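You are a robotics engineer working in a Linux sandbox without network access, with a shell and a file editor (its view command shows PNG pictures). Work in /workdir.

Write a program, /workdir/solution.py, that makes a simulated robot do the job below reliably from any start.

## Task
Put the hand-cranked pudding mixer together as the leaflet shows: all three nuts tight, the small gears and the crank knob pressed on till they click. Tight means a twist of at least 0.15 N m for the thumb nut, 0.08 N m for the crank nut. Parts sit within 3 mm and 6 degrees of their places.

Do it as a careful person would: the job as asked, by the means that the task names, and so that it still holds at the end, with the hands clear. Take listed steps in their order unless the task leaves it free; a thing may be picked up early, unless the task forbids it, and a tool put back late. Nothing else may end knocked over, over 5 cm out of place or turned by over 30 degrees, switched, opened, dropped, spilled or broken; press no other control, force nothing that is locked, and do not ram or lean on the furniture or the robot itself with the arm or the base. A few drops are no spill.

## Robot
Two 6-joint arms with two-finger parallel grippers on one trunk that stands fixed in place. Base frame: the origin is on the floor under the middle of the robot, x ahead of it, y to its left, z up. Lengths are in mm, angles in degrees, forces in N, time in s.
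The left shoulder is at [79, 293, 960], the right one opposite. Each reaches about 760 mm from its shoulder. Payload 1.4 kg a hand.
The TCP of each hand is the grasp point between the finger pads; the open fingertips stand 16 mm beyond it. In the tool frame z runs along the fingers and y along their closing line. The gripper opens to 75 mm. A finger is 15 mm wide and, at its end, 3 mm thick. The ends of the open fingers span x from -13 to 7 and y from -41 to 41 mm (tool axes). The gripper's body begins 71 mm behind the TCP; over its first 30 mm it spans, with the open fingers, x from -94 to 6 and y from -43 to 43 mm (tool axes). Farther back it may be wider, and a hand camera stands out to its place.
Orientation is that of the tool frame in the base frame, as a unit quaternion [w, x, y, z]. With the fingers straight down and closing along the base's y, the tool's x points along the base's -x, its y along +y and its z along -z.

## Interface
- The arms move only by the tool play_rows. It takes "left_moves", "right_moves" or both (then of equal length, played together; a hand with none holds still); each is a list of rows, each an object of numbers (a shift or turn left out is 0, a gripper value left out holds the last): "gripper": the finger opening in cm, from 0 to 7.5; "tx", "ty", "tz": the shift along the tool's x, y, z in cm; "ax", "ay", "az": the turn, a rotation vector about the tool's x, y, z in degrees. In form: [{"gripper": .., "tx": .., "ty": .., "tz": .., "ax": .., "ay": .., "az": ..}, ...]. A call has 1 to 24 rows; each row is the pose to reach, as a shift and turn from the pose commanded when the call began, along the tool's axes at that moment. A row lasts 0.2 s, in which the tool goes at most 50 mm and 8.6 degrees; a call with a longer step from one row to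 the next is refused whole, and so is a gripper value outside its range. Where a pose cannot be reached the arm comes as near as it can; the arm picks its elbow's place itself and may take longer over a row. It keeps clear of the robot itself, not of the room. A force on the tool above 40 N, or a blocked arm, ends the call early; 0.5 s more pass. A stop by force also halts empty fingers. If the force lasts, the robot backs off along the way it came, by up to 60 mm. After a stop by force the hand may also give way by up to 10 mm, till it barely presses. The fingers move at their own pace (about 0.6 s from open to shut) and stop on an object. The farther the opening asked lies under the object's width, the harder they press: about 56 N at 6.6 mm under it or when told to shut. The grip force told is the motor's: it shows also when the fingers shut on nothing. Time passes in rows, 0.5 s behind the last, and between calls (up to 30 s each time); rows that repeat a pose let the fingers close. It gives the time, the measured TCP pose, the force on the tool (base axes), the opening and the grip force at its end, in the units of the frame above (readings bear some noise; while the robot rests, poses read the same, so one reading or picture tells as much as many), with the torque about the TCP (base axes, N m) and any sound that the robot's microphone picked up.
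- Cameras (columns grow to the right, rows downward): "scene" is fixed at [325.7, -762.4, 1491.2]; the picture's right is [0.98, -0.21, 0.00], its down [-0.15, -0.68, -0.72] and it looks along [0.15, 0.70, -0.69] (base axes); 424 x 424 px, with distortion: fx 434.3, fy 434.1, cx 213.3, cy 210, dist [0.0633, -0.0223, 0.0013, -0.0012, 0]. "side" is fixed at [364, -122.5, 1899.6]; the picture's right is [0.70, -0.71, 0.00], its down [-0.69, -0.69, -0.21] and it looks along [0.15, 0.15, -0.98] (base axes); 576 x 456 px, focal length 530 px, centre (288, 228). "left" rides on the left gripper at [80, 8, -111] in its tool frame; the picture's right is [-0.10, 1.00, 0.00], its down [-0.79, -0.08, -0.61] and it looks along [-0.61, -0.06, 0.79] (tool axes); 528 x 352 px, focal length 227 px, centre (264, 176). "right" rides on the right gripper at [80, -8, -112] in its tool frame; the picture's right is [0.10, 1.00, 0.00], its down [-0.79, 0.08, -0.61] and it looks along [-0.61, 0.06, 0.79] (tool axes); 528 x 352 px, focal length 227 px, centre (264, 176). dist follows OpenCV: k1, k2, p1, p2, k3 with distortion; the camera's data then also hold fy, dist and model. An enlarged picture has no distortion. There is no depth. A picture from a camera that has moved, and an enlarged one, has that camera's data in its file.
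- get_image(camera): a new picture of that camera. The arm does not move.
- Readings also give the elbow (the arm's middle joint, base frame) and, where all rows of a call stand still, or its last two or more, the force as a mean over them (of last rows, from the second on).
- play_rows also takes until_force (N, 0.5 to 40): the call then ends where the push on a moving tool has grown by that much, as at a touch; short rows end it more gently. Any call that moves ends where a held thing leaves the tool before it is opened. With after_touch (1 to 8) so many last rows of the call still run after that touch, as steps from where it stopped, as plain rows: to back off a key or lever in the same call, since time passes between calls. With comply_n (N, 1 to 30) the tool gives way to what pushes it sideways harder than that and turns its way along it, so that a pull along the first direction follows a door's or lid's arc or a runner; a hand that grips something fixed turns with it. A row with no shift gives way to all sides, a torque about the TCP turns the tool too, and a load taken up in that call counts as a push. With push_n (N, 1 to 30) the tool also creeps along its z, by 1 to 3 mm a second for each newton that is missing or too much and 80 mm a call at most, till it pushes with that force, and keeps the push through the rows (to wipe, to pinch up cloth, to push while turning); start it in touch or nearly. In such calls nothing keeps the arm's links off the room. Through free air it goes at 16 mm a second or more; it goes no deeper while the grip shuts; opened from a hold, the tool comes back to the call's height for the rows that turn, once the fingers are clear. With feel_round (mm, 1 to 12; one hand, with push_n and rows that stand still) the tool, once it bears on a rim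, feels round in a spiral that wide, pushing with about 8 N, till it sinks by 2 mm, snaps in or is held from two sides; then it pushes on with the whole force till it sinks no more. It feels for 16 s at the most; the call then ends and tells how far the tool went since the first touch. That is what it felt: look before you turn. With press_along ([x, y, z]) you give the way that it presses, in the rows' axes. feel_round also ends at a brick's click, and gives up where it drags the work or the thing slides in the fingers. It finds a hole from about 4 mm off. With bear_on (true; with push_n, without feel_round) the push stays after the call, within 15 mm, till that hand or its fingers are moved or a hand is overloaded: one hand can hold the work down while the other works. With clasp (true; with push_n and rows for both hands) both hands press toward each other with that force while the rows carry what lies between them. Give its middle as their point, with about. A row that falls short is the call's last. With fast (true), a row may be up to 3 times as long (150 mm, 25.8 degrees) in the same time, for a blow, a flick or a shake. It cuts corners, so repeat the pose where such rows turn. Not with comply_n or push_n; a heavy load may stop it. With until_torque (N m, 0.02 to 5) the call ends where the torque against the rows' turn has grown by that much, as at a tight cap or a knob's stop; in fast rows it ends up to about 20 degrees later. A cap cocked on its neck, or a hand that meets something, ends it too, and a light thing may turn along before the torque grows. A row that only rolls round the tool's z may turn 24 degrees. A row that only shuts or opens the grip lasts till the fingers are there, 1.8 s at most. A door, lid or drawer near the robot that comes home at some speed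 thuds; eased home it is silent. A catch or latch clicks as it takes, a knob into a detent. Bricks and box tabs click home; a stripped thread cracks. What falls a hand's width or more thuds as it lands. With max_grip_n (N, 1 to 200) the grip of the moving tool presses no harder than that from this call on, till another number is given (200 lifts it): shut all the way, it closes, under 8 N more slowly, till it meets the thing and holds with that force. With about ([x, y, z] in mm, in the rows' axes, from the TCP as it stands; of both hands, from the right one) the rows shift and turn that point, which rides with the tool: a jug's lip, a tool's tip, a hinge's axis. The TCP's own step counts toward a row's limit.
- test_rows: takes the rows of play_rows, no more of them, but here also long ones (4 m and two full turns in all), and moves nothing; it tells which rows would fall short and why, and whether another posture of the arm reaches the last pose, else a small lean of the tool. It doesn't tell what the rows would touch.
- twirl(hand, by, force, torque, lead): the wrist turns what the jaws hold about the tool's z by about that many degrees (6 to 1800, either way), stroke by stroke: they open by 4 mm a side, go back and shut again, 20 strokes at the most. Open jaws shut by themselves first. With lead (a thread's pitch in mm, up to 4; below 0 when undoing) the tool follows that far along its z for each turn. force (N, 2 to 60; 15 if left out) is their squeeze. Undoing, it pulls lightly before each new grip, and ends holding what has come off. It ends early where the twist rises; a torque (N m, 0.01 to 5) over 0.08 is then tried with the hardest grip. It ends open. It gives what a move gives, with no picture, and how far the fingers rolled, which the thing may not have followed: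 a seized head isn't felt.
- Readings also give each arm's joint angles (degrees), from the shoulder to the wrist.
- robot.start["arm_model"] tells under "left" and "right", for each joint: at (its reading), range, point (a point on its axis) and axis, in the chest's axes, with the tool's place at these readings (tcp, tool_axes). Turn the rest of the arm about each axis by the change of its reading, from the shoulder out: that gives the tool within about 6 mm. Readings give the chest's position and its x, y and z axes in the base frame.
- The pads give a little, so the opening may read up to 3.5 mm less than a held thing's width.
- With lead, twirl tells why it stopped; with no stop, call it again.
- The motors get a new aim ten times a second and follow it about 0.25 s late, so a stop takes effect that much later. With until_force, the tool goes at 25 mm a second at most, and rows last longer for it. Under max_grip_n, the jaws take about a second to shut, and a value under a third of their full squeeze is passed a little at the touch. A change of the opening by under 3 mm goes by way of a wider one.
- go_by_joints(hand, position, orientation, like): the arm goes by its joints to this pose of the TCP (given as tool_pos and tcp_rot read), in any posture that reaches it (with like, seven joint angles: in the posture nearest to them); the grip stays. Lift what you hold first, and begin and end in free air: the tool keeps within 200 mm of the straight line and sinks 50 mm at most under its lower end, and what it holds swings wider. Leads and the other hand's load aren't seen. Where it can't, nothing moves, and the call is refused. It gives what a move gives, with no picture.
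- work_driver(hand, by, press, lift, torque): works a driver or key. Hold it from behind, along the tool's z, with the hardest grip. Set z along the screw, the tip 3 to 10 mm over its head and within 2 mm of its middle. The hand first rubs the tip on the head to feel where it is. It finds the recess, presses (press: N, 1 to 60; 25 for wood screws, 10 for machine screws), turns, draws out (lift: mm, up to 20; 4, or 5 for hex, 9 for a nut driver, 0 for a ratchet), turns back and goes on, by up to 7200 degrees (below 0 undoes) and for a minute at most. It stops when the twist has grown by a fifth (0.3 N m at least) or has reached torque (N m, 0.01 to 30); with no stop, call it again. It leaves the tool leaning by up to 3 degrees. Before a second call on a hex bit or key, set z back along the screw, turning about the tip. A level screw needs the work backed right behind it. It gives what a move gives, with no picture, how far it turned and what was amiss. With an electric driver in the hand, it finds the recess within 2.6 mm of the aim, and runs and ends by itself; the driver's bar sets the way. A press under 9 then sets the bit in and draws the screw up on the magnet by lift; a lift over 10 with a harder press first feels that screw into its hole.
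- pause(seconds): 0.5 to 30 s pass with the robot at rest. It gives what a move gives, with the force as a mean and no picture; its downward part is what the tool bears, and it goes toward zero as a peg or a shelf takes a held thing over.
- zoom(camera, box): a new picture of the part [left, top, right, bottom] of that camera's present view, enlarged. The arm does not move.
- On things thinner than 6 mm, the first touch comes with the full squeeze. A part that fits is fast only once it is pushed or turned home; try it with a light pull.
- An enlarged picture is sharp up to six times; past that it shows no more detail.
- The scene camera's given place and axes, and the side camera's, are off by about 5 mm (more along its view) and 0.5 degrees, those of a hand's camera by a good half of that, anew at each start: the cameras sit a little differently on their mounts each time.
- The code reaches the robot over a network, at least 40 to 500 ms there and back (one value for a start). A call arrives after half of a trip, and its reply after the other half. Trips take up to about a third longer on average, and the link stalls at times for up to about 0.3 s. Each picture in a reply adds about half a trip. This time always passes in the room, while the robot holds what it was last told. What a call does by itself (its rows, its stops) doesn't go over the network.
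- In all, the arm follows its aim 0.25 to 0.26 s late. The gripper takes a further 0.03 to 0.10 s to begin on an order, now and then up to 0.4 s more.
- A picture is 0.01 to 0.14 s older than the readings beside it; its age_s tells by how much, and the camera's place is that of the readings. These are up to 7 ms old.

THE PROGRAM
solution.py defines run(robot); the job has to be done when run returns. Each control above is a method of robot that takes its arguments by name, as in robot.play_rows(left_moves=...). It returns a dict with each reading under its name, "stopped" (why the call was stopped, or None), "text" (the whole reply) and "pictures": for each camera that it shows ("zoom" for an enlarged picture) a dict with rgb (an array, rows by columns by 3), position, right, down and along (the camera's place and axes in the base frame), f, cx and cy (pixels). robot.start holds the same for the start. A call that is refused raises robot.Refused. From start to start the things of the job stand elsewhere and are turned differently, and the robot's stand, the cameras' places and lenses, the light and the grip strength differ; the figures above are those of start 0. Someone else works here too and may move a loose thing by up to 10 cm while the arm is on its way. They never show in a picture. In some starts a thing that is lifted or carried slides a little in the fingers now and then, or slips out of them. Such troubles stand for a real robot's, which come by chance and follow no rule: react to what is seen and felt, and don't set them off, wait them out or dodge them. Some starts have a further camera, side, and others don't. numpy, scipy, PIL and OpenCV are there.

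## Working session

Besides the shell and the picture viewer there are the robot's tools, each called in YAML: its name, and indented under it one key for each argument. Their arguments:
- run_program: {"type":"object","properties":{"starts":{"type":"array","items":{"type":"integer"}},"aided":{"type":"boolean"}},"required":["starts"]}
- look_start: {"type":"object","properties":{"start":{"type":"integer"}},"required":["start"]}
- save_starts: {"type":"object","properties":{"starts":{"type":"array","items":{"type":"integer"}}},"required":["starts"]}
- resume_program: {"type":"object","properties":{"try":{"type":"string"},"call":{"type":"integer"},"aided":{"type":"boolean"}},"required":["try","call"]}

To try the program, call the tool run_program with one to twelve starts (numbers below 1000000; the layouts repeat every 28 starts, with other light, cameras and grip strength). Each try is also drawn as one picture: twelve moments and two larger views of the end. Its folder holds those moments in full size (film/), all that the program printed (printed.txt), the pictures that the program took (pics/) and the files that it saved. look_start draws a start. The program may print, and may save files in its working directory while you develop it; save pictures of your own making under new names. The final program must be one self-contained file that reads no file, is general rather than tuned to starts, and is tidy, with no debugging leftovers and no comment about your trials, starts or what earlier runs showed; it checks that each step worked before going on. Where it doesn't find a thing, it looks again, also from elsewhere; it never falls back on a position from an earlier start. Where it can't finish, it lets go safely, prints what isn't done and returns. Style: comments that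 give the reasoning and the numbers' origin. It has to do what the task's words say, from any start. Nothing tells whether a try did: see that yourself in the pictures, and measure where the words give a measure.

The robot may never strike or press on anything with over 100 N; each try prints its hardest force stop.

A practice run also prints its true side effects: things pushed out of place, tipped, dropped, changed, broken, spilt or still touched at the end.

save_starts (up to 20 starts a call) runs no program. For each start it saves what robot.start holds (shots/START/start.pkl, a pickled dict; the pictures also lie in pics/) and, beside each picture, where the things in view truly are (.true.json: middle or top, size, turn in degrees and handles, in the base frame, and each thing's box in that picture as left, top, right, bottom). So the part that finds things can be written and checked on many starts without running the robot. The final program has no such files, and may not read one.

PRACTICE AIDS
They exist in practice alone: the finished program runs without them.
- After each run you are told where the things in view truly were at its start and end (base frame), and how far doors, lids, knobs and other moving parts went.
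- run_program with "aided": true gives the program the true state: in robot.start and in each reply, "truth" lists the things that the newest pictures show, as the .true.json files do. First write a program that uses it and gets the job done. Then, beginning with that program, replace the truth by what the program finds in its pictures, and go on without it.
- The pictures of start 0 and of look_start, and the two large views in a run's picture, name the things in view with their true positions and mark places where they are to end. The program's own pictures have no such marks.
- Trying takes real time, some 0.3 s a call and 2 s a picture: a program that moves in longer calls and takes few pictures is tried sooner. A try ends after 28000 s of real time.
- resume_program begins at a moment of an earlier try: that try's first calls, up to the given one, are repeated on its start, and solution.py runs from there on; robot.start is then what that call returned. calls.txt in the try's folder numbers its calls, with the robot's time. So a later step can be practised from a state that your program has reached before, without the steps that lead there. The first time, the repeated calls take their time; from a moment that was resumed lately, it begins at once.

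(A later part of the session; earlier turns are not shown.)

```bash
cd /workdir && cat src/10_math.py src/20_shape.py src/25_hand.py src/27_parts.py
```

```text
import copy
import functools
import math

import cv2
import numpy as np
from scipy.ndimage import maximum_filter
from scipy.spatial import ConvexHull
from scipy.spatial.transform import Rotation

# ======================================================================================
# Poses: 4 x 4 matrices, mm and degrees
# ======================================================================================

UP = np.array([0.0, 0.0, 1.0])


def rot(vector):
    """Rotation matrix of a rotation vector in degrees."""
    return cv2.Rodrigues(np.radians(np.asarray(vector, float)))[0]


def rot_vector(R):
    return np.degrees(Rotation.from_matrix(R[:3, :3]).as_rotvec())


def pose(place=(0, 0, 0), R=None):
    T = np.eye(4)
    T[:3, 3] = place
    if R is not None:
        T[:3, :3] = R
    return T


def upright(place, yaw=0.0):
    return pose(place, rot([0, 0, yaw]))


def inv(T):
    return pose(-T[:3, :3].T @ T[:3, 3], T[:3, :3].T)


def apply(T, points):
    return np.asarray(points, float) @ T[:3, :3].T + T[:3, 3]


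def shifted(T, shift):
    return pose(T[:3, 3] + shift, T[:3, :3])


def nudged(T, step):
    """T shifted by step[:3] and turned about its own origin by step[3:] (outer axes)."""
    return pose(T[:3, 3] + step[:3], rot(step[3:]) @ T[:3, :3])


def gap(A, B):
    """The step for which nudged(B, step) is A."""
    return np.r_[A[:3, 3] - B[:3, 3], rot_vector(A[:3, :3] @ B[:3, :3].T)]


def yaw_of(T):
    return math.degrees(math.atan2(T[1, 0], T[0, 0]))


def lean_of(T):
    return math.degrees(math.acos(np.clip(T[2, 2], -1, 1)))


def wrap(angle, period=360.0):
    return (angle + period / 2) % period - period / 2


def heading(angle):
    return np.array([math.cos(math.radians(angle)), math.sin(math.radians(angle)), 0.0])


def norm(vector):
    return float(np.linalg.norm(vector))


def unit(vectors):
    return vectors / (np.linalg.norm(vectors, axis=-1, keepdims=True) + 1e-12)


# ======================================================================================
# Shapes: the edges that a thing shows, and the convex solids with which it hides edges
# ======================================================================================

def ring(radius, count=24, at=(0, 0), start=0.0):
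    angles = np.radians(start) + np.arange(count) * 2 * math.pi / count
    return np.c_[np.cos(angles), np.sin(angles)] * radius + at


def cog(count, *corners):
    """Outline with `count` teeth, each made of corners (radius, degrees from the tooth's middle)."""
    return np.array([radius * heading(k * 360 / count + angle)[:2] for k in range(count) for radius, angle in corners])


def box(x0, x1, y0, y1):
    return np.array([[x0, y0], [x1, y0], [x1, y1], [x0, y1]], float)


def at_height(outline, z):
    return np.c_[outline, np.full(len(outline), z)]


class Shape:
    """Origin: the middle of the foot; z up. `pitch` is the spacing of the edge samples."""

    SKIN = 0.25     # solids are shrunk by this, so that they don't hide their own edges

    def __init__(self, pitch=1.0):
        self.pitch = pitch
        self.points, self.tangents, self.weights = np.zeros((0, 3)), np.zeros((0, 3)), np.zeros(0)
        self.rods = []          # round bodies: their outline depends on the view
        self.shoulders = []     # rounded top edges: likewise
        self.solids = []        # (planes, middle, radius)
        self.hulls = []         # the corners of each convex piece that the hand must keep clear of
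        self.corners = np.zeros((0, 3))

    def _add(self, points, tangents, weight):
        self.points = np.r_[self.points, points]
        self.tangents = np.r_[self.tangents, np.broadcast_to(unit(tangents), points.shape)]
        self.weights = np.r_[self.weights, np.full(len(points), weight)]

    def _steps(self, length, least=1, pitch=None):
        count = max(least, round(length / (pitch or self.pitch)))
        return (np.arange(count)[:, None] + 0.5) / count

    def line(self, a, b, weight=1.0):
        a, b = np.array(a, float), np.array(b, float)
        self._add(a + self._steps(norm(b - a)) * (b - a), b - a, weight)

    def loop(self, outline, z, weight=1.0):
        corners = at_height(outline, z)
        for a, b in zip(corners, np.roll(corners, -1, 0)):
            self.line(a, b, weight)

    def circle(self, radius, z, at=(0, 0), weight=1.0, arc=(0, 360)):
        span = math.radians(arc[1] - arc[0])
        angles = math.radians(arc[0]) + span * self._steps(span * radius, 16)[:, 0]
        c, s = np.cos(angles), np.sin(angles)
        self._add(at_height(np.c_[c, s] * radius + at, z), np.c_[-s, c, 0 * c], weight)

    def solid(self, corners):
        planes = np.unique(ConvexHull(corners).equations.round(5), axis=0)
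        planes[:, 3] += self.SKIN
        middle = (corners.min(0) + corners.max(0)) / 2
        self.solids.append((planes, middle, np.linalg.norm(corners - middle, axis=1).max()))
        self.bulk(corners)

    def bulk(self, corners):
        """A convex piece that is in the hand's way, but hides nothing."""
        self.hulls.append(corners)
        self.corners = np.r_[self.corners, corners]

    def prism(self, outline, z0, z1, top=1.0, foot=0.5, side=0.5, filled=True):
        """An outline drawn upward; the numbers weigh its edges (0 leaves them out)."""
        for z, weight in ((z1, top), (z0, foot)):
            if weight:
                self.loop(outline, z, weight)
        for corner in outline if side else ():
            self.line([*corner, z0], [*corner, z1], side)
        if filled:
            self.solid(np.r_[at_height(outline, z0), at_height(outline, z1)])

    def cone(self, r0, z0, r1, z1, at=(0, 0), top=1.0, foot=0.5, side=1.0, filled=True):
        for radius, z, weight in ((r1, z1, top), (r0, z0, foot)):
            if weight:
                self.circle(radius, z, at, weight)
        if side:
            self.rod([*at, z0], r0, [*at, z1], r1, side)
        if filled:
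            count = 32 if r0 > 10 else 16
            self.solid(np.r_[at_height(ring(r0, count, at), z0), at_height(ring(r1, count, at), z1)])

    def rod(self, a, ra, b, rb, weight=1.0):
        self.rods.append((np.array(a, float), ra, np.array(b, float), rb, weight))

    def shoulder(self, radius, z, rounding, at=(0, 0)):
        """The rounded edge of an upright round body with its top at z."""
        self.shoulders.append((np.array([*at, z - rounding]), radius - rounding, rounding))
        self.cone(radius, z - rounding, radius - 0.6 * rounding, z, at, top=0, foot=0, side=0)

    def edges(self, eye):
        """Points, tangents and weights of all edges as seen from `eye` (own frame)."""
        points, tangents, weights = [self.points], [self.tangents], [self.weights]
        for a, ra, b, rb, weight in self.rods:
            length = norm(b - a)
            axis = (b - a) / length
            along = (eye - a) @ axis
            toward = eye - a - along * axis
            cosine = (ra + (rb - ra) * along / length) / (norm(toward) + 1e-9)
            if abs(cosine) > 0.95:      # seen end-on, it has no straight outline
                continue
            toward = unit(toward)
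            steps = self._steps(length, 3)
            for sine in np.array([1, -1]) * math.sqrt(1 - cosine ** 2):
                out = cosine * toward + sine * np.cross(axis, toward)
                p, q = a + ra * out, b + rb * out
                points.append(p + steps * (q - p))
                tangents.append(np.tile(unit(q - p), (len(steps), 1)))
                weights.append(np.full(len(steps), weight))
        for middle, radius, rounding in self.shoulders:
            sight = unit(middle - eye)
            angles = math.atan2(sight[1], sight[0]) + (self._steps(3 * (radius + rounding), 8) - 0.5) * math.pi
            out = np.c_[np.cos(angles), np.sin(angles), 0 * angles]
            normals = unit(abs(sight[2]) * out + (out @ sight)[:, None] * UP)      # at right angles to the sight
            points.append(middle + radius * out + rounding * normals)
            tangents.append(np.cross(normals, sight))
            weights.append(np.ones(len(out)))
        return np.concatenate(points), unit(np.concatenate(tangents)), np.concatenate(weights)

    def hides(self, eye, points, grow=0.0):
        """Which of the points lie behind or in the solids, seen from `eye` (own frame)."""
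        hidden = np.zeros(len(points), bool)
        rays = points - eye
        lengths = np.linalg.norm(rays, axis=1)
        for planes, middle, radius in self.solids:
            nearest = np.clip(rays @ (middle - eye) / lengths ** 2, 0, 1)
            miss = np.linalg.norm(rays * nearest[:, None] - (middle - eye), axis=1)
            near = np.flatnonzero(~hidden & (miss < radius + 2 * grow))
            if len(near):
                rate = rays[near] @ planes[:, :3].T + 1e-9
                cross = (grow - planes[:, 3] - planes[:, :3] @ eye) / rate
                enter = np.where(rate < 0, cross, 0).max(1)
                leave = np.where(rate > 0, cross, 1).min(1)
                hidden[near] = np.maximum(enter, 0) < np.minimum(leave, 1)
        return hidden


class Group:
    """Several (shape, pose) members that are fitted as one."""

    pitch = 1.5

    def __init__(self, members):
        self.members = members

    def edges(self, eye):
        parts = []
        for shape, T in self.members:
            points, tangents, weights = shape.edges(apply(inv(T), eye))
            parts.append((apply(T, points), tangents @ T[:3, :3].T, weights))
        return tuple(map(np.concatenate, zip(*parts)))

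    def hides(self, eye, points, grow=0.0):
        return np.any([shape.hides(apply(inv(T), eye), apply(inv(T), points), grow) for shape, T in self.members], 0)


def finger_shape(opening, edges=True):
    """Both fingers and the gripper's body in the tool frame, as measured in the hand cameras."""
    shape = Shape()
    # (z, thickness) of a finger's outer edge on the camera's side; (z, x) of its far edge.
    outer = ((14.5, 2.97), (8, 4.11), (0, 5.49), (-8, 6.86), (-13, 7.93), (-30, 14.92), (-47, 21.91))
    far = ((14, -3.7), (8, -10.8), (2, -17.7), (-4, -22.7), (-10, -27.7), (-18, -34.2), (-26, -40.5),
           (-34, -47.6))
    for side in (-1, 1):
        def at(x, out, z):
            return [x, side * (opening / 2 + out), z]

        if edges:
            front = [at(5.8 + 0.0106 * (16 - z), thick, z) for z, thick in outer]
            back = [at(x, 0.045 * (16 - z) - 0.39, z) for z, x in far]
            for chain in (front, back) if opening > 35 else (front,):
                for a, b in zip(chain, chain[1:]):
                    shape.line(a, b)
            shape.line(at(5.3, 0.6, 16), at(5.3, 1.8, 16), 6)
        else:
            cuts = [[at(x, out, z) for x, out in ((6.3, -0.3), (6.3, thick), (end, inner), (end, inner + 3))]
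                    for z, thick, end, inner in ((16.3, 2.8, -3, -0.3), (0, 5.6, -20, 0), (-12, 7.7, -30, 0.5),
                                                 (-50, 23.5, -62, 2), (-70, 24, -90, 2))]
            for a, b in zip(cuts, cuts[1:]):
                shape.solid(np.array(a + b))
    if not edges:
        shape.prism(box(-94, 2, -45, 45), -180, -66, top=0, foot=0, side=0)
    return shape


def lattice(low, high, pitch):
    """Points on the faces of a box."""
    axes = [np.linspace(a, b, max(2, math.ceil((b - a) / pitch) + 1)) for a, b in zip(low, high)]
    points = np.stack(np.meshgrid(*axes), -1).reshape(-1, 3)
    return points[((points == low) | (points == high)).any(1)]


@functools.lru_cache(None)
def hand_points(opening, side):
    """Points all over a hand (tool frame), to be kept clear of things."""
    parts = []
    for z in np.r_[16:-30:-3.5, -30:-75:-8]:
        far = np.interp(-z, [-16, -2, 18, 34, 55, 70], [-3, -18, -34, -48, -75, -92])
        thick = np.interp(-z, [-16, 13, 47, 70], [2.8, 8, 22, 24])
        for x in np.linspace(far, 6.3, math.ceil((6.3 - far) / (4 if z > -30 else 9)) + 1):
            parts += [[[x, way * (opening / 2 + out), z] for out in (0, thick / 2, thick) for way in (-1, 1)]]
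    parts += [lattice([-94, -48, -101], [6, 48, -71], 10), lattice([-100, -32, -200], [-12, 32, -101], 14),
              lattice([-12, -5, -128], [80, 5, -117], 8) + [0, 4 * side, 0],      # the camera's stalk
              lattice([-12, -12, -24], [12, 12, 0], 6) @ rot([0, -37.6, 0]).T + [80, 8 * side, -112]]
    return np.concatenate(parts)


# ======================================================================================
# The parts, measured in close pictures (mm). Each stands on z = 0; x is its long axis.
# ======================================================================================

TABLE = 720.0       # height of the table's top; the calibration ties each arm to it
# How far from the mixer's middle the studs, the beaters, the cover's pins and the crank's pin are.
STUD, SOCKET, PIN, THROW = 111.0, 36.0, 65.0, 50.3


def bowl_shape():
    shape = Shape(2.5)
    shape.cone(77.9, 6.4, 95.5, 90, filled=False)
    shape.circle(91.8, 90)
    shape.circle(74.3, 7.2)
    rings = [at_height(ring(radius, 32), z) for radius, z in ((77.9, 6.4), (95.5, 90), (75.8, 7.2), (92.8, 90))]
    for k in range(32):
        shape.solid(np.concatenate([points[[k - 1, k]] for points in rings]))
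    shape.prism(ring(76, 32), 0, 7.2, top=0, foot=0, side=0)
    shape.pitch = 1.2
    for way in (-1, 1):
        socket, stud = (way * SOCKET, 0), (way * STUD, 0)
        shape.cone(8.9, 7.2, 8.9, 27.1, socket, foot=0.3)
        shape.circle(5.6, 27.1, socket)
        shape.prism(box(way * 93.6, way * 125.7, -18.8, 18.8), 82.1, 89.3, top=0, foot=0, side=0)
        for z in (82.1, 89.3):
            shape.line([way * 125.7, -17, z], [way * 125.7, 17, z], 0.5)
            for y in (-18.8, 18.8):
                shape.line([way * 95.6, y, z], [way * 123.7, y, z], 0.5)
        shape.cone(3.8, 89.3, 3.8, 111, stud, top=0, foot=0)
        shape.circle(2.9, 112, stud, 0.5)
    return shape


def small_gear_shape():
    shape = Shape(0.7)
    teeth = cog(12, (10.9, -12), (13.45, -4), (13.45, 4), (10.9, 12))
    shape.prism(teeth, 0, 12, foot=0.3, side=0, filled=False)
    shape.cone(10.9, 0, 10.9, 12, top=0, foot=0, side=0)
    for tooth in teeth.reshape(12, 4, 2):
        shape.prism(tooth, 0, 12, top=0, foot=0, side=0)
        for corner in tooth[1:3]:
            shape.line([*corner, 0], [*corner, 12], 0.2)
    shape.cone(7.8, 12, 7.8, 16.2, top=0.3)
    shape.shoulder(7.8, 17, 0.8)
    return shape


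def large_gear_shape():
    shape = Shape(0.9)
    teeth = cog(24, (23, 1.5), (25.5, 5.5), (25.5, 9.5), (23, 13.5))
    shape.prism(teeth, 0, 12, foot=0.3, side=0, filled=False)
    shape.cone(23.7, 0, 23.7, 12, top=0, foot=0, side=0)
    shape.rod([0, 0, 0], 25.4, [0, 0, 12], 25.4)
    shape.cone(10, 12, 10, 24.5, top=0.5, foot=1)
    shape.prism(ring(9.3, 6, start=30), 24.5, 32.7, side=1)
    shape.loop(ring(7.85, 6, start=30), 34)
    shape.circle(4.2, 34, weight=2)
    return shape


def nut_shape(radius, height, bore):
    shape = Shape(0.6)
    flutes = cog(18, (1.021 * radius, 0), (0.979 * radius, 10))
    shape.prism(flutes, 3, height, foot=0.7, side=0, filled=False)
    for corner in flutes[::2]:
        shape.line([*corner, 3], [*corner, height], 0.15)
    shape.cone(0.99 * radius, 3, 0.99 * radius, height, top=0, foot=0, side=0)
    shape.circle(bore, height, weight=2)
    shape.cone(0.7 * radius, 0, 0.7 * radius, 3, top=0, foot=0, side=0)
    return shape


def knob_shape():
    shape = Shape(0.7)
    shape.cone(9, 0, 9, 15, top=0, foot=1)
    shape.cone(9, 15, 12, 22, top=0.5)
    shape.cone(12, 22, 12, 31.2, top=0, foot=0)
    shape.shoulder(12, 36, 4.8)
    return shape


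def beater_shape():
    shape = Shape(1.2)
    shape.cone(4, 0, 4, 88, top=0)
    shape.cone(3, 90, 3, 101.3, top=0, foot=0)
    shape.cone(3, 101.3, 1.5, 104, foot=0)
    for k in range(4):
        bends = [out * heading(45 + 90 * k) + z * UP
                 for out, z in ((4, 23.4), (25.1, 27.9), (28.2, 47.6), (16.2, 65.9), (4, 70.9))]
        for a, b in zip(bends, bends[1:]):
            shape.rod(a, 1.35, b, 1.35, 0.6)
    shape.bulk(np.r_[at_height(ring(29), 26), at_height(ring(29), 50)])
    shape.bulk(np.r_[at_height(ring(22), 50), at_height(ring(22), 70)])
    return shape


def bridge_shape():
    shape = Shape(1.5)
    shape.prism(box(-126, 126, -28, 28), 0, 8)
    shape.pitch = 0.8
    for way in (-1, 1):
        shape.circle(4.3, 8, (way * STUD, 0))
        shape.circle(4.2, 8, (way * SOCKET, 0))
        shape.cone(2.9, 8, 2.9, 20, (way * PIN, 0), top=0.5, foot=0.3, side=0.5)
    shape.cone(4, 8, 4, 42.5, top=0.3, foot=0.3, side=0.6)
    shape.cone(3, 42.5, 3, 53.5, top=0.6, foot=0)
    return shape


def cover_shape():
    shape = Shape(1.2)
    shape.prism(box(-55.6, 55.6, -29.5, 29.5), 0, 23)
    shape.circle(10.8, 23)
    for way in (-1, 1):
        shape.prism(box(way * 55.6, way * 73, -9, 9), 0, 4.6)
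        shape.circle(3.75, 4.6, (way * PIN, 0))
    return shape


def crank_shape():
    shape = Shape(0.8)
    shape.cone(14.6, 0, 14.6, 8.5, top=0)
    shape.circle(14.6, 8.5, arc=(32, 328))
    shape.loop(ring(9.65, 6, start=30), 8.5, 1.5)
    shape.prism(box(12.5, 59, -7.5, 7.5), 0, 7.8, top=0, foot=0, side=0)
    for z, weight in ((7.8, 1), (0, 0.5)):
        corners = at_height(box(12.5, 59, -7.5, 7.5), z)
        for a, b in zip(corners, corners[1:]):
            shape.line(a, b, weight)
    shape.cone(4, 7.8, 4, 21.5, (THROW, 0), top=0)
    shape.circle(3.1, 22.8, (THROW, 0))
    return shape


def lid_shape():
    """Its origin is the middle of its arc, which comes to lie over the middle of the bowl."""
    def segment(radius, y, count):
        angles = np.linspace(math.asin(y / radius), math.pi - math.asin(y / radius), count)
        return np.c_[np.cos(angles), np.sin(angles)] * radius

    shape = Shape(1.5)
    shape.prism(segment(98.2, 30.3, 33), 5.5, 8.1, side=0)
    shape.prism(segment(91, 33.4, 17), 0, 5.5, top=0, side=0)
    shape.pitch = 0.8
    shape.cone(7.8, 8.1, 7.8, 17.3, (0, 60), top=0, foot=1)
    shape.cone(9.8, 17.3, 9.8, 25, (0, 60), top=0, foot=1)
    shape.shoulder(9.8, 27.8, 2.8, (0, 60))
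    return shape


def tray_shape(holders=()):
    def outline(inset):
        return np.concatenate([ring(13 - inset, 16, (x * 124.5, y * 137), 90 * k)[:5]
                               for k, (x, y) in enumerate(((1, 1), (-1, 1), (-1, -1), (1, -1)))])

    shape = Shape(4)
    outer, inner = outline(0), outline(6)
    shape.prism(outer, 0, 11, foot=1, side=0, filled=False)
    shape.loop(inner, 11, 0.5)
    shape.prism(inner, 0, 4, top=0, foot=0, side=0)
    for k in range(len(outer)):
        shape.bulk(np.r_[at_height(outer[[k - 1, k]], 12), at_height(inner[[k - 1, k]], 12)])
    shape.pitch = 1
    for at in holders:
        shape.cone(9, 4, 9, 24, at)
        shape.circle(5.4, 24, at)
    return shape


def evenly(outline, pitch):
    """Points along a closed outline, at most `pitch` apart."""
    return np.concatenate([np.linspace(a, b, math.ceil(norm(b - a) / pitch), endpoint=False)
                           for a, b in zip(outline, np.roll(outline, -1, 0))])


def underside(corners):
    """A grid of points all over the foot of a convex piece."""
    outline = cv2.convexHull(corners[:, :2].astype(np.float32))
    xs, ys = (np.arange(low + 2, high, 8.0) for low, high in zip(corners.min(0)[:2], corners.max(0)[:2]))
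    inside = [(x, y) for x in xs for y in ys if cv2.pointPolygonTest(outline, (x, y), False) > 0]
    return at_height(np.reshape(inside, (-1, 2)), corners[:, 2].min())


ANY = range(0, 360, 15)
ALONG = (0, 180)


class Kind:
    """A kind of thing, and how it is held.

    period: the turn after which it looks the same (0 if round); spins: those after which it fits
    the same; handles: for each, the lowest point that the fingertips reach on the upright line
    through it, its width, and the hand's headings that fit. All but the first are makeshifts."""

    def __init__(self, name, shape, count=1, period=360, spins=ANY, handles=()):
        self.name, self.shape, self.count, self.period = name, shape, count, period
        self.spins, self.handles = spins, handles
        self.height = shape.corners[:, 2].max()
        self.rim = at_height(evenly(cv2.convexHull(shape.corners[:, :2].astype(np.float32))[:, 0], 12), 0)
        self.points = np.concatenate([shape.corners] + [underside(corners) for corners in shape.hulls])
        self.middle = (self.rim.min(0) + self.rim.max(0)) / 2
        self.extent = np.linalg.norm(self.rim - self.middle, axis=1).max()


BOWL = Kind("bowl", bowl_shape(), period=180)
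LID_TRAY = Kind("lid tray", tray_shape(), period=180)
GEAR_TRAY = Kind("gear tray", tray_shape([(-10, 92.5), (82.5, 92.5)]))
BEATER = Kind("beater", beater_shape(), 2, 90, ANY, [((0, 0, 77), 8, ANY)])
BRIDGE = Kind("bridge", bridge_shape(), 1, 180, ALONG, [((0, 0, 24), 8, ANY)])
THUMB_NUT = Kind("thumb nut", nut_shape(14, 15, 4.27), 2, 20, ANY, [((0, 0, 3.5), 28, ANY), ((0, 0, 9.2), 28, ANY)])
SMALL_GEAR = Kind("small gear", small_gear_shape(), 2, 30, ANY, [((0, 0, 3), 23, ANY), ((0, 0, 7), 23, ANY)])
LARGE_GEAR = Kind("large gear", large_gear_shape(), 1, 60, range(0, 360, 60), [((0, 0, 15), 20, ANY)])
COVER = Kind("cover", cover_shape(), 1, 180, ALONG, [((0, 0, 8), 59, ALONG), ((0, 0, 14), 59, ALONG),
                                                     ((30, 0, 14), 59, ALONG), ((-30, 0, 14), 59, ALONG)])
CRANK = Kind("crank arm", crank_shape(), 1, 360, ALONG, [((29, 0, 2), 15, ALONG), ((THROW, 0, 11), 8, ANY)])
CRANK_NUT = Kind("crank nut", nut_shape(12, 13, 3.23), 1, 20, ANY, [((0, 0, 3.5), 24, ANY), ((0, 0, 9.2), 24, ANY)])
KNOB = Kind("crank knob", knob_shape(), 1, 0, ANY, [((0, 0, 19), 24, ANY)])
LID = Kind("splash lid", lid_shape(), 2, 360, (0,), [((0, 60, 13), 20, ANY)])
PARTS = (BEATER, BRIDGE, THUMB_NUT, SMALL_GEAR, LARGE_GEAR, COVER, CRANK, CRANK_NUT, KNOB, LID)


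class Thing:
    def __init__(self, kind, T):
        self.kind, self.shape, self.T = kind, kind.shape, T
```

```bash
cd /workdir && cat src/30_view.py src/40_kin.py src/50_arm.py
```

```text
# ======================================================================================
# Pictures, and fitting shapes to their edges
# ======================================================================================

def sample(image, pixels):
    grid = np.asarray(pixels, np.float32).reshape(len(pixels), -1, 2)
    values = cv2.remap(image, grid, None, cv2.INTER_LINEAR, borderMode=cv2.BORDER_REPLICATE)
    return values.reshape(np.shape(pixels)[:-1] + image.shape[2:])


class View:
    """A picture with the pose T of its camera (x right, y down, z along the view)."""

    def __init__(self, picture, T=None, cover=()):
        self.rgb = np.asarray(picture["rgb"])
        self.size = np.array(self.rgb.shape[1::-1])
        self.f = float(picture["f"])
        self.centre = np.array([picture["cx"], picture["cy"]]) - 0.5     # pixel middles
        if picture.get("dist") is not None:
            lens = np.array([[self.f, 0, self.centre[0]], [0, self.f, self.centre[1]], [0, 0, 1]])
            self.rgb = cv2.undistort(self.rgb, lens, np.array(picture["dist"], float))
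        self.told = camera_pose(picture)
        self.T = self.told if T is None else T
        self.cover = list(cover)        # (shape, pose in the camera's frame): the own hand
        self.free = None                # if given: 1 for the pixels that no known thing explains
        self._blurred = {}

    @property
    def eye(self):
        return self.T[:3, 3]

    def moved(self, T):
        """The same picture, taken as from another pose, with nothing known to hide it."""
        view = copy.copy(self)
        view.T, view.cover = T, []
        return view

    def without(self, things):
        """The same view, with the hand and the (shape, pose) things blotted out of its grain."""
        view = copy.copy(self)
        view.free, view._blurred = np.ones(self.rgb.shape[:2], np.float32), {}
        for shape, T in [(shape, self.T @ T) for shape, T in self.cover] + list(things):
            for corners in shape.hulls:
                corners = apply(T, corners)
                # A tray's floor has no edges of its own, and parts stand on it.
                if self.local(corners)[:, 2].min() > 20 and corners[:, 2].max() > TABLE + 6:
                    outline = cv2.convexHull(self.pixels(corners).round().astype(np.int32))
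                    cv2.fillConvexPoly(view.free, outline, 0)
                    cv2.polylines(view.free, [outline], True, 0, 9)     # allows for 3 mm of error
        return view

    def frame(self, points, margin):
        """A box to enlarge that holds the points; six times is the most that gains detail."""
        pixels = self.pixels(points)
        low, high = pixels.min(0), pixels.max(0)
        share = ((high - low + 2 * margin * self.scale(np.mean(points, 0))) / self.size).max()
        size = np.round(self.size * np.clip(share, 1 / 6, 1))
        corner = np.clip(np.round((low + high - size) / 2), 0, self.size - size)
        return np.r_[corner, corner + size].astype(int).tolist()

    def local(self, points):
        return (points - self.eye) @ self.T[:3, :3]

    def pixels(self, points):
        local = self.local(np.asarray(points, float))
        return self.f * local[..., :2] / np.maximum(local[..., 2:], 1.0) + self.centre

    def rays(self, pixels):
        flat = (np.asarray(pixels, float) - self.centre) / self.f
        return np.concatenate([flat, np.ones_like(flat[..., :1])], -1) @ self.T[:3, :3].T

    def on_plane(self, pixels, z):
        rays = self.rays(pixels)
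        return self.eye + rays * (z - self.eye[2]) / np.minimum(rays[..., 2:], -1e-3)

    def scale(self, point):
        """Pixels to the mm at that point."""
        return self.f / max(self.local(np.asarray(point, float))[2], 40.0)

    def shows(self, points, things=(), margin=3):
        """Which points are in the picture and not behind the hand or the (shape, pose) things."""
        pixels = self.pixels(points)
        shown = ((pixels > margin) & (pixels < self.size - 1 - margin)).all(1)
        shown &= self.local(points)[:, 2] > 20
        blockers = [(shape, self.T @ T, 1.2) for shape, T in self.cover]
        for shape, T, grow in blockers + [(shape, T, 0.0) for shape, T in things]:
            back = inv(T)
            shown[shown] = ~shape.hides(apply(back, self.eye), apply(back, points[shown]), grow)
        return shown

    def blurred(self, sigma):
        if sigma not in self._blurred:
            self._blurred[sigma] = cv2.GaussianBlur(self.rgb.astype(np.float32), (0, 0), sigma)
        return self._blurred[sigma]

    def grain(self, sigma):
        """Edge strength times (cos, sin) of twice the edge's angle, spread by `sigma` pixels.

        Clutter averages out to nothing in such a map, while an outline adds up."""
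        if ("grain", sigma) not in self._blurred:
            image = self.blurred(0.8)
            gx, gy = (cv2.Sobel(image, cv2.CV_32F, *d, scale=0.25) for d in ((1, 0), (0, 1)))
            level = (image.mean(2) + 25) ** 2
            parts = np.dstack([(gx * gx - gy * gy).sum(2), 2 * (gx * gy).sum(2)]) / level[..., None]
            parts /= np.linalg.norm(parts, axis=2, keepdims=True) + 0.15 ** 2
            if self.free is not None:
                parts *= self.free[..., None]
            self._blurred["grain", sigma] = cv2.GaussianBlur(parts, (0, 0), sigma) * math.hypot(1, sigma / 1.4)
        return self._blurred["grain", sigma]

    def agreement(self, edges, poses, blur, most=160):
        """For each pose: how well the picture's grain follows the edges (own frame), within `blur` mm.
        With several columns of weights, there is a score for each."""
        if len(edges[0]) < 8 or not len(poses):
            return np.zeros(len(poses))
        some = np.linspace(0, len(edges[0]) - 1, min(most, len(edges[0]))).astype(int)
        points, tangents, weights = (part[some].astype(np.float32) for part in edges)
        local = (inv(self.T) @ poses).astype(np.float32)
        x, y, z = (local[:, k, :3] @ points.T + local[:, k, 3:] for k in range(3))
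        dx, dy, dz = (local[:, k, :3] @ tangents.T for k in range(3))
        z = np.maximum(z, 20)
        x, y = x / z, y / z
        dx, dy = dx - x * dz, dy - y * dz
        u, v = (np.float32(self.f) * part + np.float32(mid) for part, mid in zip((x, y), self.centre))
        sigma = np.clip(blur * self.f / max(float(np.median(local[:, 2, 3])), 40), 1, 24)
        image = self.grain(round(1.4 ** round(math.log(sigma, 1.4))))       # a few widths serve for all
        grain = np.concatenate([cv2.remap(image, u[k:k + 30000], v[k:k + 30000], cv2.INTER_LINEAR)
                                for k in range(0, len(u), 30000)])      # remap's limit is 32767 rows
        match = (grain[..., 0] * (dy * dy - dx * dx) - grain[..., 1] * 2 * dx * dy) / (dx * dx + dy * dy + 1e-9)
        return np.minimum(match, 1) @ weights / (weights.sum(0) + 1e-9)

    def outline(self, shape, T, things=()):
        """The shape's visible edge samples (own frame): points, tangents, weights."""
        points, tangents, weights = shape.edges(apply(inv(T), self.eye))
        shown = self.shows(apply(T, points), [(shape, T), *things])
        return points[shown], tangents[shown], weights[shown]

    def across(self, points, tangents):
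        """Pixels of edge points, and unit vectors across the edge there."""
        pixels = self.pixels(points)
        along = unit(self.pixels(points + 0.1 * tangents) - pixels)
        return pixels, np.stack([-along[..., 1], along[..., 0]], -1)

    def steps_near(self, pixels, normals, reach, keep=4):
        """The strongest colour steps within `reach` pixels across each edge sample.

        Returns their offsets in pixels and their strengths (0 to 1). Strength is contrast
        relative to the brightness there, so that shade and sunlight count alike."""
        stride = max(1, round(reach / 14))
        offsets = np.arange(-math.ceil(reach / stride) - 2, math.ceil(reach / stride) + 3) * stride
        line = pixels[:, None] + offsets[:, None] * normals[:, None]
        along = np.stack([normals[:, 1], -normals[:, 0]], 1)[:, None] * 1.5 * stride
        image = self.blurred(0.7 * stride)
        before, middle, after = (sample(image, line + k * along) for k in (-1, 0, 1))
        profile = (before + middle + after) / 3
        slope = np.linalg.norm(profile[:, 2:] - profile[:, :-2], axis=2)
        askew = np.linalg.norm(after - before, axis=2)[:, 1:-1] / 1.5
        contrast = np.maximum(slope - askew, 0) / (profile[:, 1:-1].mean(2) + 25)
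        left, peak, right = slope[:, :-2], slope[:, 1:-1], slope[:, 2:]
        strength = contrast[:, 1:-1] ** 2 / (contrast[:, 1:-1] ** 2 + 0.12 ** 2)
        strength *= (peak >= left) & (peak > right)
        place = offsets[2:-2] + stride * (right - left) / (2 * np.maximum(2 * peak - left - right, 1e-3))
        best = np.argsort(-strength, 1)[:, :keep]
        return np.take_along_axis(place, best, 1), np.take_along_axis(strength, best, 1)


def camera_pose(picture):
    axes = np.c_[picture["right"], picture["down"], picture["along"]]
    return pose(picture["position"], Rotation.from_matrix(axes).as_matrix())


class Fit:
    """A fitted pose T, the share `score` of its visible edges that the pictures bear out,
    their length `seen` in mm, and the information matrix `info` (mm, degrees) of T."""

    def __init__(self, T, score=0.0, seen=0.0, info=None):
        self.T, self.score, self.seen = T, score, seen
        self.info = np.zeros((6, 6)) if info is None else info


def edge_terms(view, shape, T, things, reach):
    """For the visible samples: how each moves across its edge per step of T (pixels), the
    picture's steps near it, their strengths, the sample's weight, and pixels to the mm."""
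    points, tangents, weights = view.outline(shape, T, things)
    if len(points) < 4:
        return None
    points = apply(T, points)
    pixels, normals = view.across(points, tangents @ T[:3, :3].T)
    local = view.local(points)
    scale = view.f / local[:, 2]
    sway = np.c_[normals, -(normals * local[:, :2]).sum(1) / local[:, 2]] * scale[:, None]
    sway = sway @ view.T[:3, :3].T
    rows = np.c_[sway, np.radians(np.cross(points - T[:3, 3], sway))]
    offsets, strengths = view.steps_near(pixels, normals, max(3.0, reach * np.median(scale)))
    return rows, offsets, strengths, weights, scale


def fit(views, shape, T, spread, things=(), reach=2.0, anchor=None):
    """Draw the shape from pose T onto the edges in the views.

    `spread` holds six standard deviations (or their covariance) round `anchor` (T if left
    out); `reach` is how far in mm the edges may lie from where T puts them."""
    spread = np.asarray(spread, float)
    prior = np.linalg.inv(spread) if spread.ndim == 2 else np.diag(spread ** -2.0)
    anchor = T if anchor is None else anchor
    reaches = [reach]
    while reaches[-1] > 0.7:
        reaches.append(reaches[-1] / 2.2)
    for reach in reaches + reaches[-1:]:
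        terms = [t for t in (edge_terms(v, shape, T, things, reach) for v in views) if t]
        if not terms:
            return Fit(T)
        rows, offsets, strengths, weights, scale = map(np.concatenate, zip(*terms))
        step, pull = np.zeros(6), gap(anchor, T)
        for width in (0.6, 0.5, 0.4, 0.3, 0.3, 0.3):
            # Each sample is shared among its steps by their nearness; 0.15 stands for "none".
            sigma = np.maximum(width * reach * scale, 0.7)
            miss = offsets - (rows @ step)[:, None]
            like = strengths * np.exp(-0.5 * (miss / sigma[:, None]) ** 2)
            share = like / (like.sum(1, keepdims=True) + 0.15) * (weights / sigma ** 2)[:, None]
            info = rows.T @ (rows * share.sum(1)[:, None])
            step = np.linalg.solve(info + prior, rows.T @ (share * offsets).sum(1) + prior @ pull)
        T = nudged(T, step)
    miss = (offsets - (rows @ step)[:, None]) / np.maximum(0.3 * scale, 0.9)[:, None]
    borne = (strengths * np.exp(-0.5 * miss ** 2)).max(1)
    return Fit(T, float(borne @ weights / weights.sum()), weights.sum() * shape.pitch, info)


def poses_at(xs, ys, zs, yaws):
    """Upright poses on a grid."""
    x, y, z, yaw = (part.ravel() for part in np.meshgrid(xs, ys, zs, np.radians(yaws)))
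    poses = np.tile(np.eye(4), (len(x), 1, 1))
    poses[:, :3, 3] = np.c_[x, y, z]
    poses[:, 0, 0], poses[:, 1, 0] = np.cos(yaw), np.sin(yaw)
    poses[:, 1, 1], poses[:, 0, 1] = np.cos(yaw), -np.sin(yaw)
    return poses


def peaks(poses, scores, count, apart):
    """The best poses that lie at least `apart` mm from each other, with their scores."""
    found, scores = [], scores.copy()
    while len(found) < count and len(scores) and scores.max() > 0:
        best = scores.argmax()
        found.append((poses[best], scores[best]))
        scores[np.linalg.norm(poses[:, :3, 3] - poses[best, :3, 3], axis=1) < apart] = 0
    return found


# ======================================================================================
# The arm's geometry
# ======================================================================================

DOWN = np.diag([-1.0, 1.0, -1.0])


def facing(yaw, tilt=0.0):
    """Tool axes: fingers down, camera behind them as seen along `yaw`, tipped forward by `tilt`."""
    return rot([0, 0, yaw]) @ rot([0, -tilt, 0]) @ DOWN


class Linkage:
    """Kinematics of one arm. Joints: base yaw, three pitches, wrist yaw and roll, with the
    signs of the right arm; the lengths are those of robot.start["arm_model"]."""

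    UPPER, FORE, BEND = 264.0, math.hypot(245, 60), math.degrees(math.atan2(60, 245))
    HUB, WRIST, HAND, ASIDE = 20.0, 74.0, 166.3, 44.0
    # The joints' ranges; the elbow is kept from quite straight, where it could not be steered.
    LOW, HIGH = np.array([-148, -88, 19, -88, 2, -118.0]), np.array([148, 118, 175, 88, 178, 118.0])
    # The kg of each link that each joint bears: guesses, since the calibration scales the sag.
    BORNE = np.triu(np.tile([1.4, 1.0, 0.45, 0.4, 0.7], (6, 1)), -1)

    def __init__(self, base):
        self.base = np.array(base, float)

    def chain(self, q):
        """The tool's pose, and a point on each joint's axis with that axis."""
        out, side = heading(q[0]), heading(q[0] + 90)

        def pitched(angle):
            return math.sin(math.radians(angle)) * out + math.cos(math.radians(angle)) * UP

        shoulder = self.base + self.HUB * out
        elbow = shoulder + self.UPPER * pitched(q[1])
        wrist = elbow + self.FORE * pitched(q[1] + q[2] - self.BEND)
        neck, across = pitched(q[1:4].sum()), pitched(q[1:4].sum() + 90)
        z = math.sin(math.radians(q[4])) * neck - math.cos(math.radians(q[4])) * side
        x = math.cos(math.radians(q[5])) * across + math.sin(math.radians(q[5])) * np.cross(z, across)
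        knuckle = wrist + self.WRIST * neck
        T = pose(knuckle + self.HAND * z + self.ASIDE * x, np.c_[x, np.cross(z, x), z])
        return T, np.array([self.base, shoulder, elbow, wrist, knuckle, knuckle]), \
            np.array([UP, side, side, side, -across, z])

    def allows(self, q, spare):
        return bool((q > self.LOW + spare).all() and (q < self.HIGH - spare).all())

    def joints(self, T, nearest=False):
        """Joint angles for a tool pose; beyond the stretched arm None, or the nearest."""
        x, z = T[:3, 0], T[:3, 2]
        knuckle = T[:3, 3] - self.HAND * z - self.ASIDE * x - self.base
        yaw = math.degrees(math.atan2(knuckle[1], knuckle[0]))
        out, side = heading(yaw), heading(yaw + 90)
        neck = unit(z - (z @ side) * side)
        pitch = math.degrees(math.atan2(neck @ out, neck[2])) % 360
        across = np.cross(side, neck)
        wrist = knuckle - self.WRIST * neck - self.HUB * out
        cosine = (wrist @ wrist - self.UPPER ** 2 - self.FORE ** 2) / (2 * self.UPPER * self.FORE)
        if abs(cosine) > 1 and not nearest:
            return None
        cosine = np.clip(cosine, -1, 1)
        bend = math.acos(cosine)
        shoulder = math.degrees(math.atan2(wrist @ out, wrist[2])
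                                - math.atan2(self.FORE * math.sin(bend), self.UPPER + self.FORE * cosine))
        elbow = math.degrees(bend) + self.BEND
        return np.array([yaw, shoulder, elbow, pitch - shoulder - elbow,
                         math.degrees(math.acos(np.clip(-z @ side, -1, 1))),
                         math.degrees(math.atan2(x @ np.cross(z, across), x @ across))])

    def weight(self, q):
        """Gravity's torque on each joint in N m."""
        T, points, axes = self.chain(q)
        places = [(points[1] + points[2]) / 2, (points[2] + points[3]) / 2, points[4],
                  points[5] + 35 * axes[5], apply(T, [-self.ASIDE, 0, -95])]
        moments = self.BORNE @ places - self.BORNE.sum(1)[:, None] * points
        return 0.00981 * (moments[:, 0] * axes[:, 1] - moments[:, 1] * axes[:, 0])


# ======================================================================================
# An arm: where it truly is by its readings, its moves and its camera
# ======================================================================================

class Trouble(Exception):
    """A step did not go as it should."""


def between(A, B, pace):
    """Even steps from pose A to pose B, each of at most `pace` mm and 7.4 degrees: the 24 rows of
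    a call then stay under half a turn."""
    step = gap(B, A)
    count = max(1, math.ceil(max(norm(step[:3]) / pace, norm(step[3:]) / 7.4)))
    return [nudged(A, step * (k + 1) / count) for k in range(count)]


class Arm:
    """Poses are true ones in the table's frame, unless they are called `read` or `aim`."""

    # What lies between readings and truth: shift (mm) and tilt of the arm's base, the joints'
    # offsets, their sag per N m of gravity, a turn of the tool (degrees). The first row is the
    # usual value on this type of arm, the second how much it varies.
    USUAL = np.array([0, 0, 0, 0, -0.8, 0, 0, 0, 0, 0, 0, 0, 0, 0.03, 0.02, 0.3, 0.85, 0, 0, 0, 0.0])
    VARIES = np.array([12, 6, 5, 0.3, 0.35, 0.01, 0.7, 0.7, 1, 3, 2.5, 3.5, 0.01, 0.02, 0.08, 0.12, 0.3, 0.01,
                       0.15, 0.1, 0.01])
    PLAY = np.array([0.11, 0.05, 0.04, 0.04, 0.06, 0.06])       # slack in the joints, degrees

    def __init__(self, robot, name):
        self.robot, self.name = robot, name
        model, chest = robot.start["arm_model"][name], np.round(robot.start["chest position"])
        self.linkage = Linkage(chest + [*model["point"][0][:2], model["point"][1][2]])
        self.side = 1 if name == "left" else -1
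        self.errors = self.USUAL.copy()
        self.take(robot.start)
        self.aim, self.lag, self.tries, self.adrift = self.read, np.zeros(6), 0, False
        self.told_mounts = [inv(self.read) @ camera_pose(robot.start["pictures"][name])]
        self.mount = self.told_mount = self.told_mounts[0]      # the camera in the tool's frame
        self.camera = View(robot.start["pictures"][name])
        self.held, self.hold = None, None       # the thing in the fingers, and its pose there

    def take(self, reply):
        w, x, y, z = reply[self.name + "_tcp_rot"]
        self.read = pose(reply[self.name + "_tool_pos"], Rotation.from_quat([x, y, z, w]).as_matrix())
        self.opening = reply[self.name + "_grip_width"]
        self.force = np.array(reply[self.name + "_contact_force"], float)
        self.reply = reply

    def call(self, control, **arguments):
        self.take(getattr(self.robot, control)(**arguments))
        return self.reply

    # ---- readings and truth ----

    def base_error(self):
        return nudged(pose(self.linkage.base), self.errors[:6]) @ pose(-self.linkage.base)

    def model(self, q, point=None):
        """The true pose at the joint readings q. Given a point that rides with the tool, also
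        how it shifts and turns with each of the errors."""
        weight = self.linkage.weight(q)
        T, points, axes = self.linkage.chain(q + self.errors[6:12] + self.errors[12:18] * weight)
        B = self.base_error()
        T = B @ T @ pose(R=rot(self.errors[18:]))
        if point is None:
            return T
        points = np.r_[[B[:3] @ [*self.linkage.base, 1]] * 3, apply(B, points), [T[:3, 3]] * 3]
        axes = np.r_[np.eye(3), axes @ B[:3, :3].T, T[:3, :3].T]
        turns = np.c_[np.radians(np.cross(axes, point - points)), axes].T
        return T, np.c_[np.eye(6)[:, :3], turns[:, :9], turns[:, 3:9] * weight, turns[:, 9:]]

    def truly(self, read):
        return self.model(self.linkage.joints(read, nearest=True))

    @property
    def T(self):
        return self.truly(self.read)

    def joints_for(self, T, spare=2.0):
        """The joint readings at which the tool is truly at T; None if it can't get there."""
        q = self.linkage.joints(inv(self.base_error()) @ T @ pose(R=rot(-self.errors[18:])))
        if q is None:
            return None
        read = q - self.errors[6:12] - self.errors[12:18] * self.linkage.weight(q)
        return read if self.linkage.allows(q, spare) and self.linkage.allows(read, spare) else None

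    def reading_for(self, T):
        q = self.joints_for(T, spare=0.0)
        if q is None:
            raise Trouble(f"the {self.name} arm can't reach {T[:3, 3].round()}")
        return self.linkage.chain(q)[0]

    # ---- moves ----

    def play(self, aims, opening=None, after=0, **options):
        """Play poses (as read) as rows, with that opening `after` so many of them. Returns why the
        robot stopped early, if it did."""
        for first in range(0, len(aims), 24):
            rows = []
            for aim in aims[first:first + 24]:
                step = inv(self.aim) @ aim
                numbers = np.r_[step[:3, 3] / 10, rot_vector(step)].round(4).tolist()
                rows.append(dict(zip(("tx", "ty", "tz", "ax", "ay", "az"), numbers)))
                if opening is not None and first + len(rows) > after:
                    rows[-1]["gripper"] = float(opening) / 10
            reply = self.call("play_rows", **{self.name + "_moves": rows}, **options)
            stopped = reply["stopped"]
            if "as far as the arm can" in reply["text"] or norm(gap(aim, self.read)[:3]) > 45:
                stopped = stopped or "a row fell short"
            # After a stop, or when the robot has steered by itself, only the reading tells the aim.
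            self.aim = aim
            if stopped or "push_n" in options:
                self.aim, self.lag, self.tries, self.adrift = self.read, np.zeros(6), 0, True
            if stopped:
                return stopped
        return None

    def settle(self):
        """In free air the tool rests on its aim, which a load at the last stop may have hidden."""
        if self.adrift:
            self.aim, self.lag, self.tries, self.adrift = self.read, np.zeros(6), 0, False

    def line(self, aim, pace=30.0):
        """Rows from the present aim straight to another, `pace` mm or 7.4 degrees at a time."""
        return between(self.aim, aim, pace)

    def follow(self, legs, opening=None, paces=(25, 44, 25)):
        """Go along lists of joint readings, waiting a row after each so as not to cut the corner.
        The fingers move only once the first leg has taken them clear."""
        self.settle()
        aims, self.lag, self.tries, ends = [self.aim], np.zeros(6), 0, []
        for leg, pace in zip(legs, paces):
            poses = [self.linkage.chain(q)[0] for q in leg]
            if len(between(poses[0], poses[-1], 1.0)) > 1 or leg is legs[-1]:
                for T, after in zip(poses, poses[1:] + [None]):
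                    if after is None or len(between(aims[-1], after, pace)) > 1:
                        aims += between(aims[-1], T, pace)
                aims.append(aims[-1])
            ends.append(len(aims) - 1)
        stopped = self.play(aims[1:], opening, ends[0])
        if stopped:
            raise Trouble(f"the {self.name} arm was stopped on its way: {stopped}")

    def aim_for(self, T):
        return nudged(self.reading_for(T), -self.lag)

    def move(self, T, pace=30.0, opening=None, **options):
        return self.play(self.line(self.aim_for(T), pace), opening, **options)

    def approach(self, T, times=1, away=np.zeros(3)):
        """Come down on pose T from just above and aside.

        Friction and play leave the tool a few millimetres off its aim, but always by the same
        `lag`, give or take half a millimetre, when it comes the same way. So each try improves
        the mean of that lag, and the move may go on straight down without a swerve."""
        self.settle()
        aside = unit(np.cross(UP, T[:3, 3] - self.linkage.base))
        aside = away + (aside if aside @ away >= 0 else -aside)
        for _ in range(times):
            aim = self.aim_for(T)
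            via = shifted(aim, 5 * UP + 2.5 * aside)
            stopped = self.play(self.line(via, 12) + [via, shifted(aim, 2.5 * UP), aim])
            if stopped:
                raise Trouble(f"the {self.name} arm was stopped: {stopped}")
            self.tries += 1
            self.lag = self.lag + (gap(self.read, aim) - self.lag) / min(self.tries, 4)

    def rest(self, seconds=0.5):
        self.call("pause", seconds=seconds)

    # ---- the camera ----

    def cover(self):
        """What rides with the camera and hides its view."""
        back = inv(self.mount)
        hand = [(finger_shape(self.opening, edges=False), back)]
        return hand + ([(self.held.shape, back @ self.hold)] if self.held else [])

    def close_up(self, points, margin):
        """A view enlarged round the points, with `margin` mm to spare."""
        self.camera.T = self.T @ self.mount
        return self.picture(self.camera.frame(points, margin))

    def overview(self):
        """The two upper quarters of the picture, which the fingers leave free, at twice the size."""
        width, height = (self.camera.size // 2).tolist()
        return [self.picture([left, 0, left + width, height]) for left in (0, width)]

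    def picture(self, box=None):
        if box is None:
            picture = self.robot.get_image(camera=self.name)["pictures"][self.name]
        else:
            picture = self.robot.zoom(camera=self.name, box=box)["pictures"]["zoom"]
        # The arm creeps after a move, and the picture's own data tell where to.
        self.told_camera = camera_pose(picture)
        self.read = self.told_camera @ inv(self.told_mount)
        return View(picture, self.T @ self.mount, self.cover())

    def compare_mount(self):
        """Straight after a picture at rest: learn where the readings put the camera on the tool."""
        self.rest()
        self.told_mounts.append(inv(self.read) @ self.told_camera)
        steps = [gap(T, self.told_mounts[0]) for T in self.told_mounts]
        self.told_mount = nudged(self.told_mounts[0], np.median(steps, 0))

    def find_mount(self, views):
        """The camera sits some millimetres off its told place; the open fingers show by how much."""
        views = [view.moved(self.told_mount) for view in views]
        fingers, spread = finger_shape(self.opening), [3, 3, 3.5, 0.25, 0.25, 0.25]
        fits = [fit(views, fingers, pose([x, y, 0]), spread, reach=3, anchor=np.eye(4))
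                for x in (-4, 0, 4) for y in (-4, 0, 4)]
        best = max(fits, key=lambda found: found.score)
        self.mount = inv(best.T) @ self.told_mount
        return best.score


def calibrate(arms, sightings, T):
    """Fit the arms' errors, and the pose T of one upright thing, to sightings of that thing.

    A sighting is (arm, joint readings, the thing's pose in the camera's frame, its covariance
    there). Returns the thing's pose and how many standard deviations each sighting is off."""
    size = len(Arm.USUAL)
    weights = np.ones(len(sightings))
    for _ in range(6):
        H = np.diag(np.r_[np.tile(Arm.VARIES ** -2, len(arms)), 1e-4, 1e-4, 1e-4])
        b = H @ np.r_[np.concatenate([Arm.USUAL - arm.errors for arm in arms]), 0, 0, 0]
        misfits = []
        for (arm, q, seen, covariance), weight in zip(sightings, weights):
            tool, rates = arm.model(q, T[:3, 3])
            camera = tool @ arm.mount
            turn, slack = np.kron(np.eye(2), camera[:3, :3]), rates[:, 6:12] * Arm.PLAY
            info = np.linalg.inv(turn @ covariance @ turn.T + slack @ slack.T)
            J = np.zeros((6, len(b)))
            J[:, arms.index(arm) * size:][:, :size] = rates
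            J[:, -3:] = -np.eye(6)[:, [0, 1, 5]]
            miss = gap(T, camera @ seen)
            H += weight * J.T @ info @ J
            b += weight * J.T @ info @ miss
            misfits.append(math.sqrt(miss @ info @ miss / 6))
        step = np.linalg.solve(H, b)
        for k, arm in enumerate(arms):
            arm.errors = arm.errors + step[k * size:][:size]
        T = nudged(T, np.r_[step[-3:-1], 0, 0, 0, step[-1]])
        if norm(step) < 3:      # once it has closed in, let outliers count less
            weights = 1 / (1 + (np.array(misfits) / 2.5) ** 2)
    return T, misfits
```

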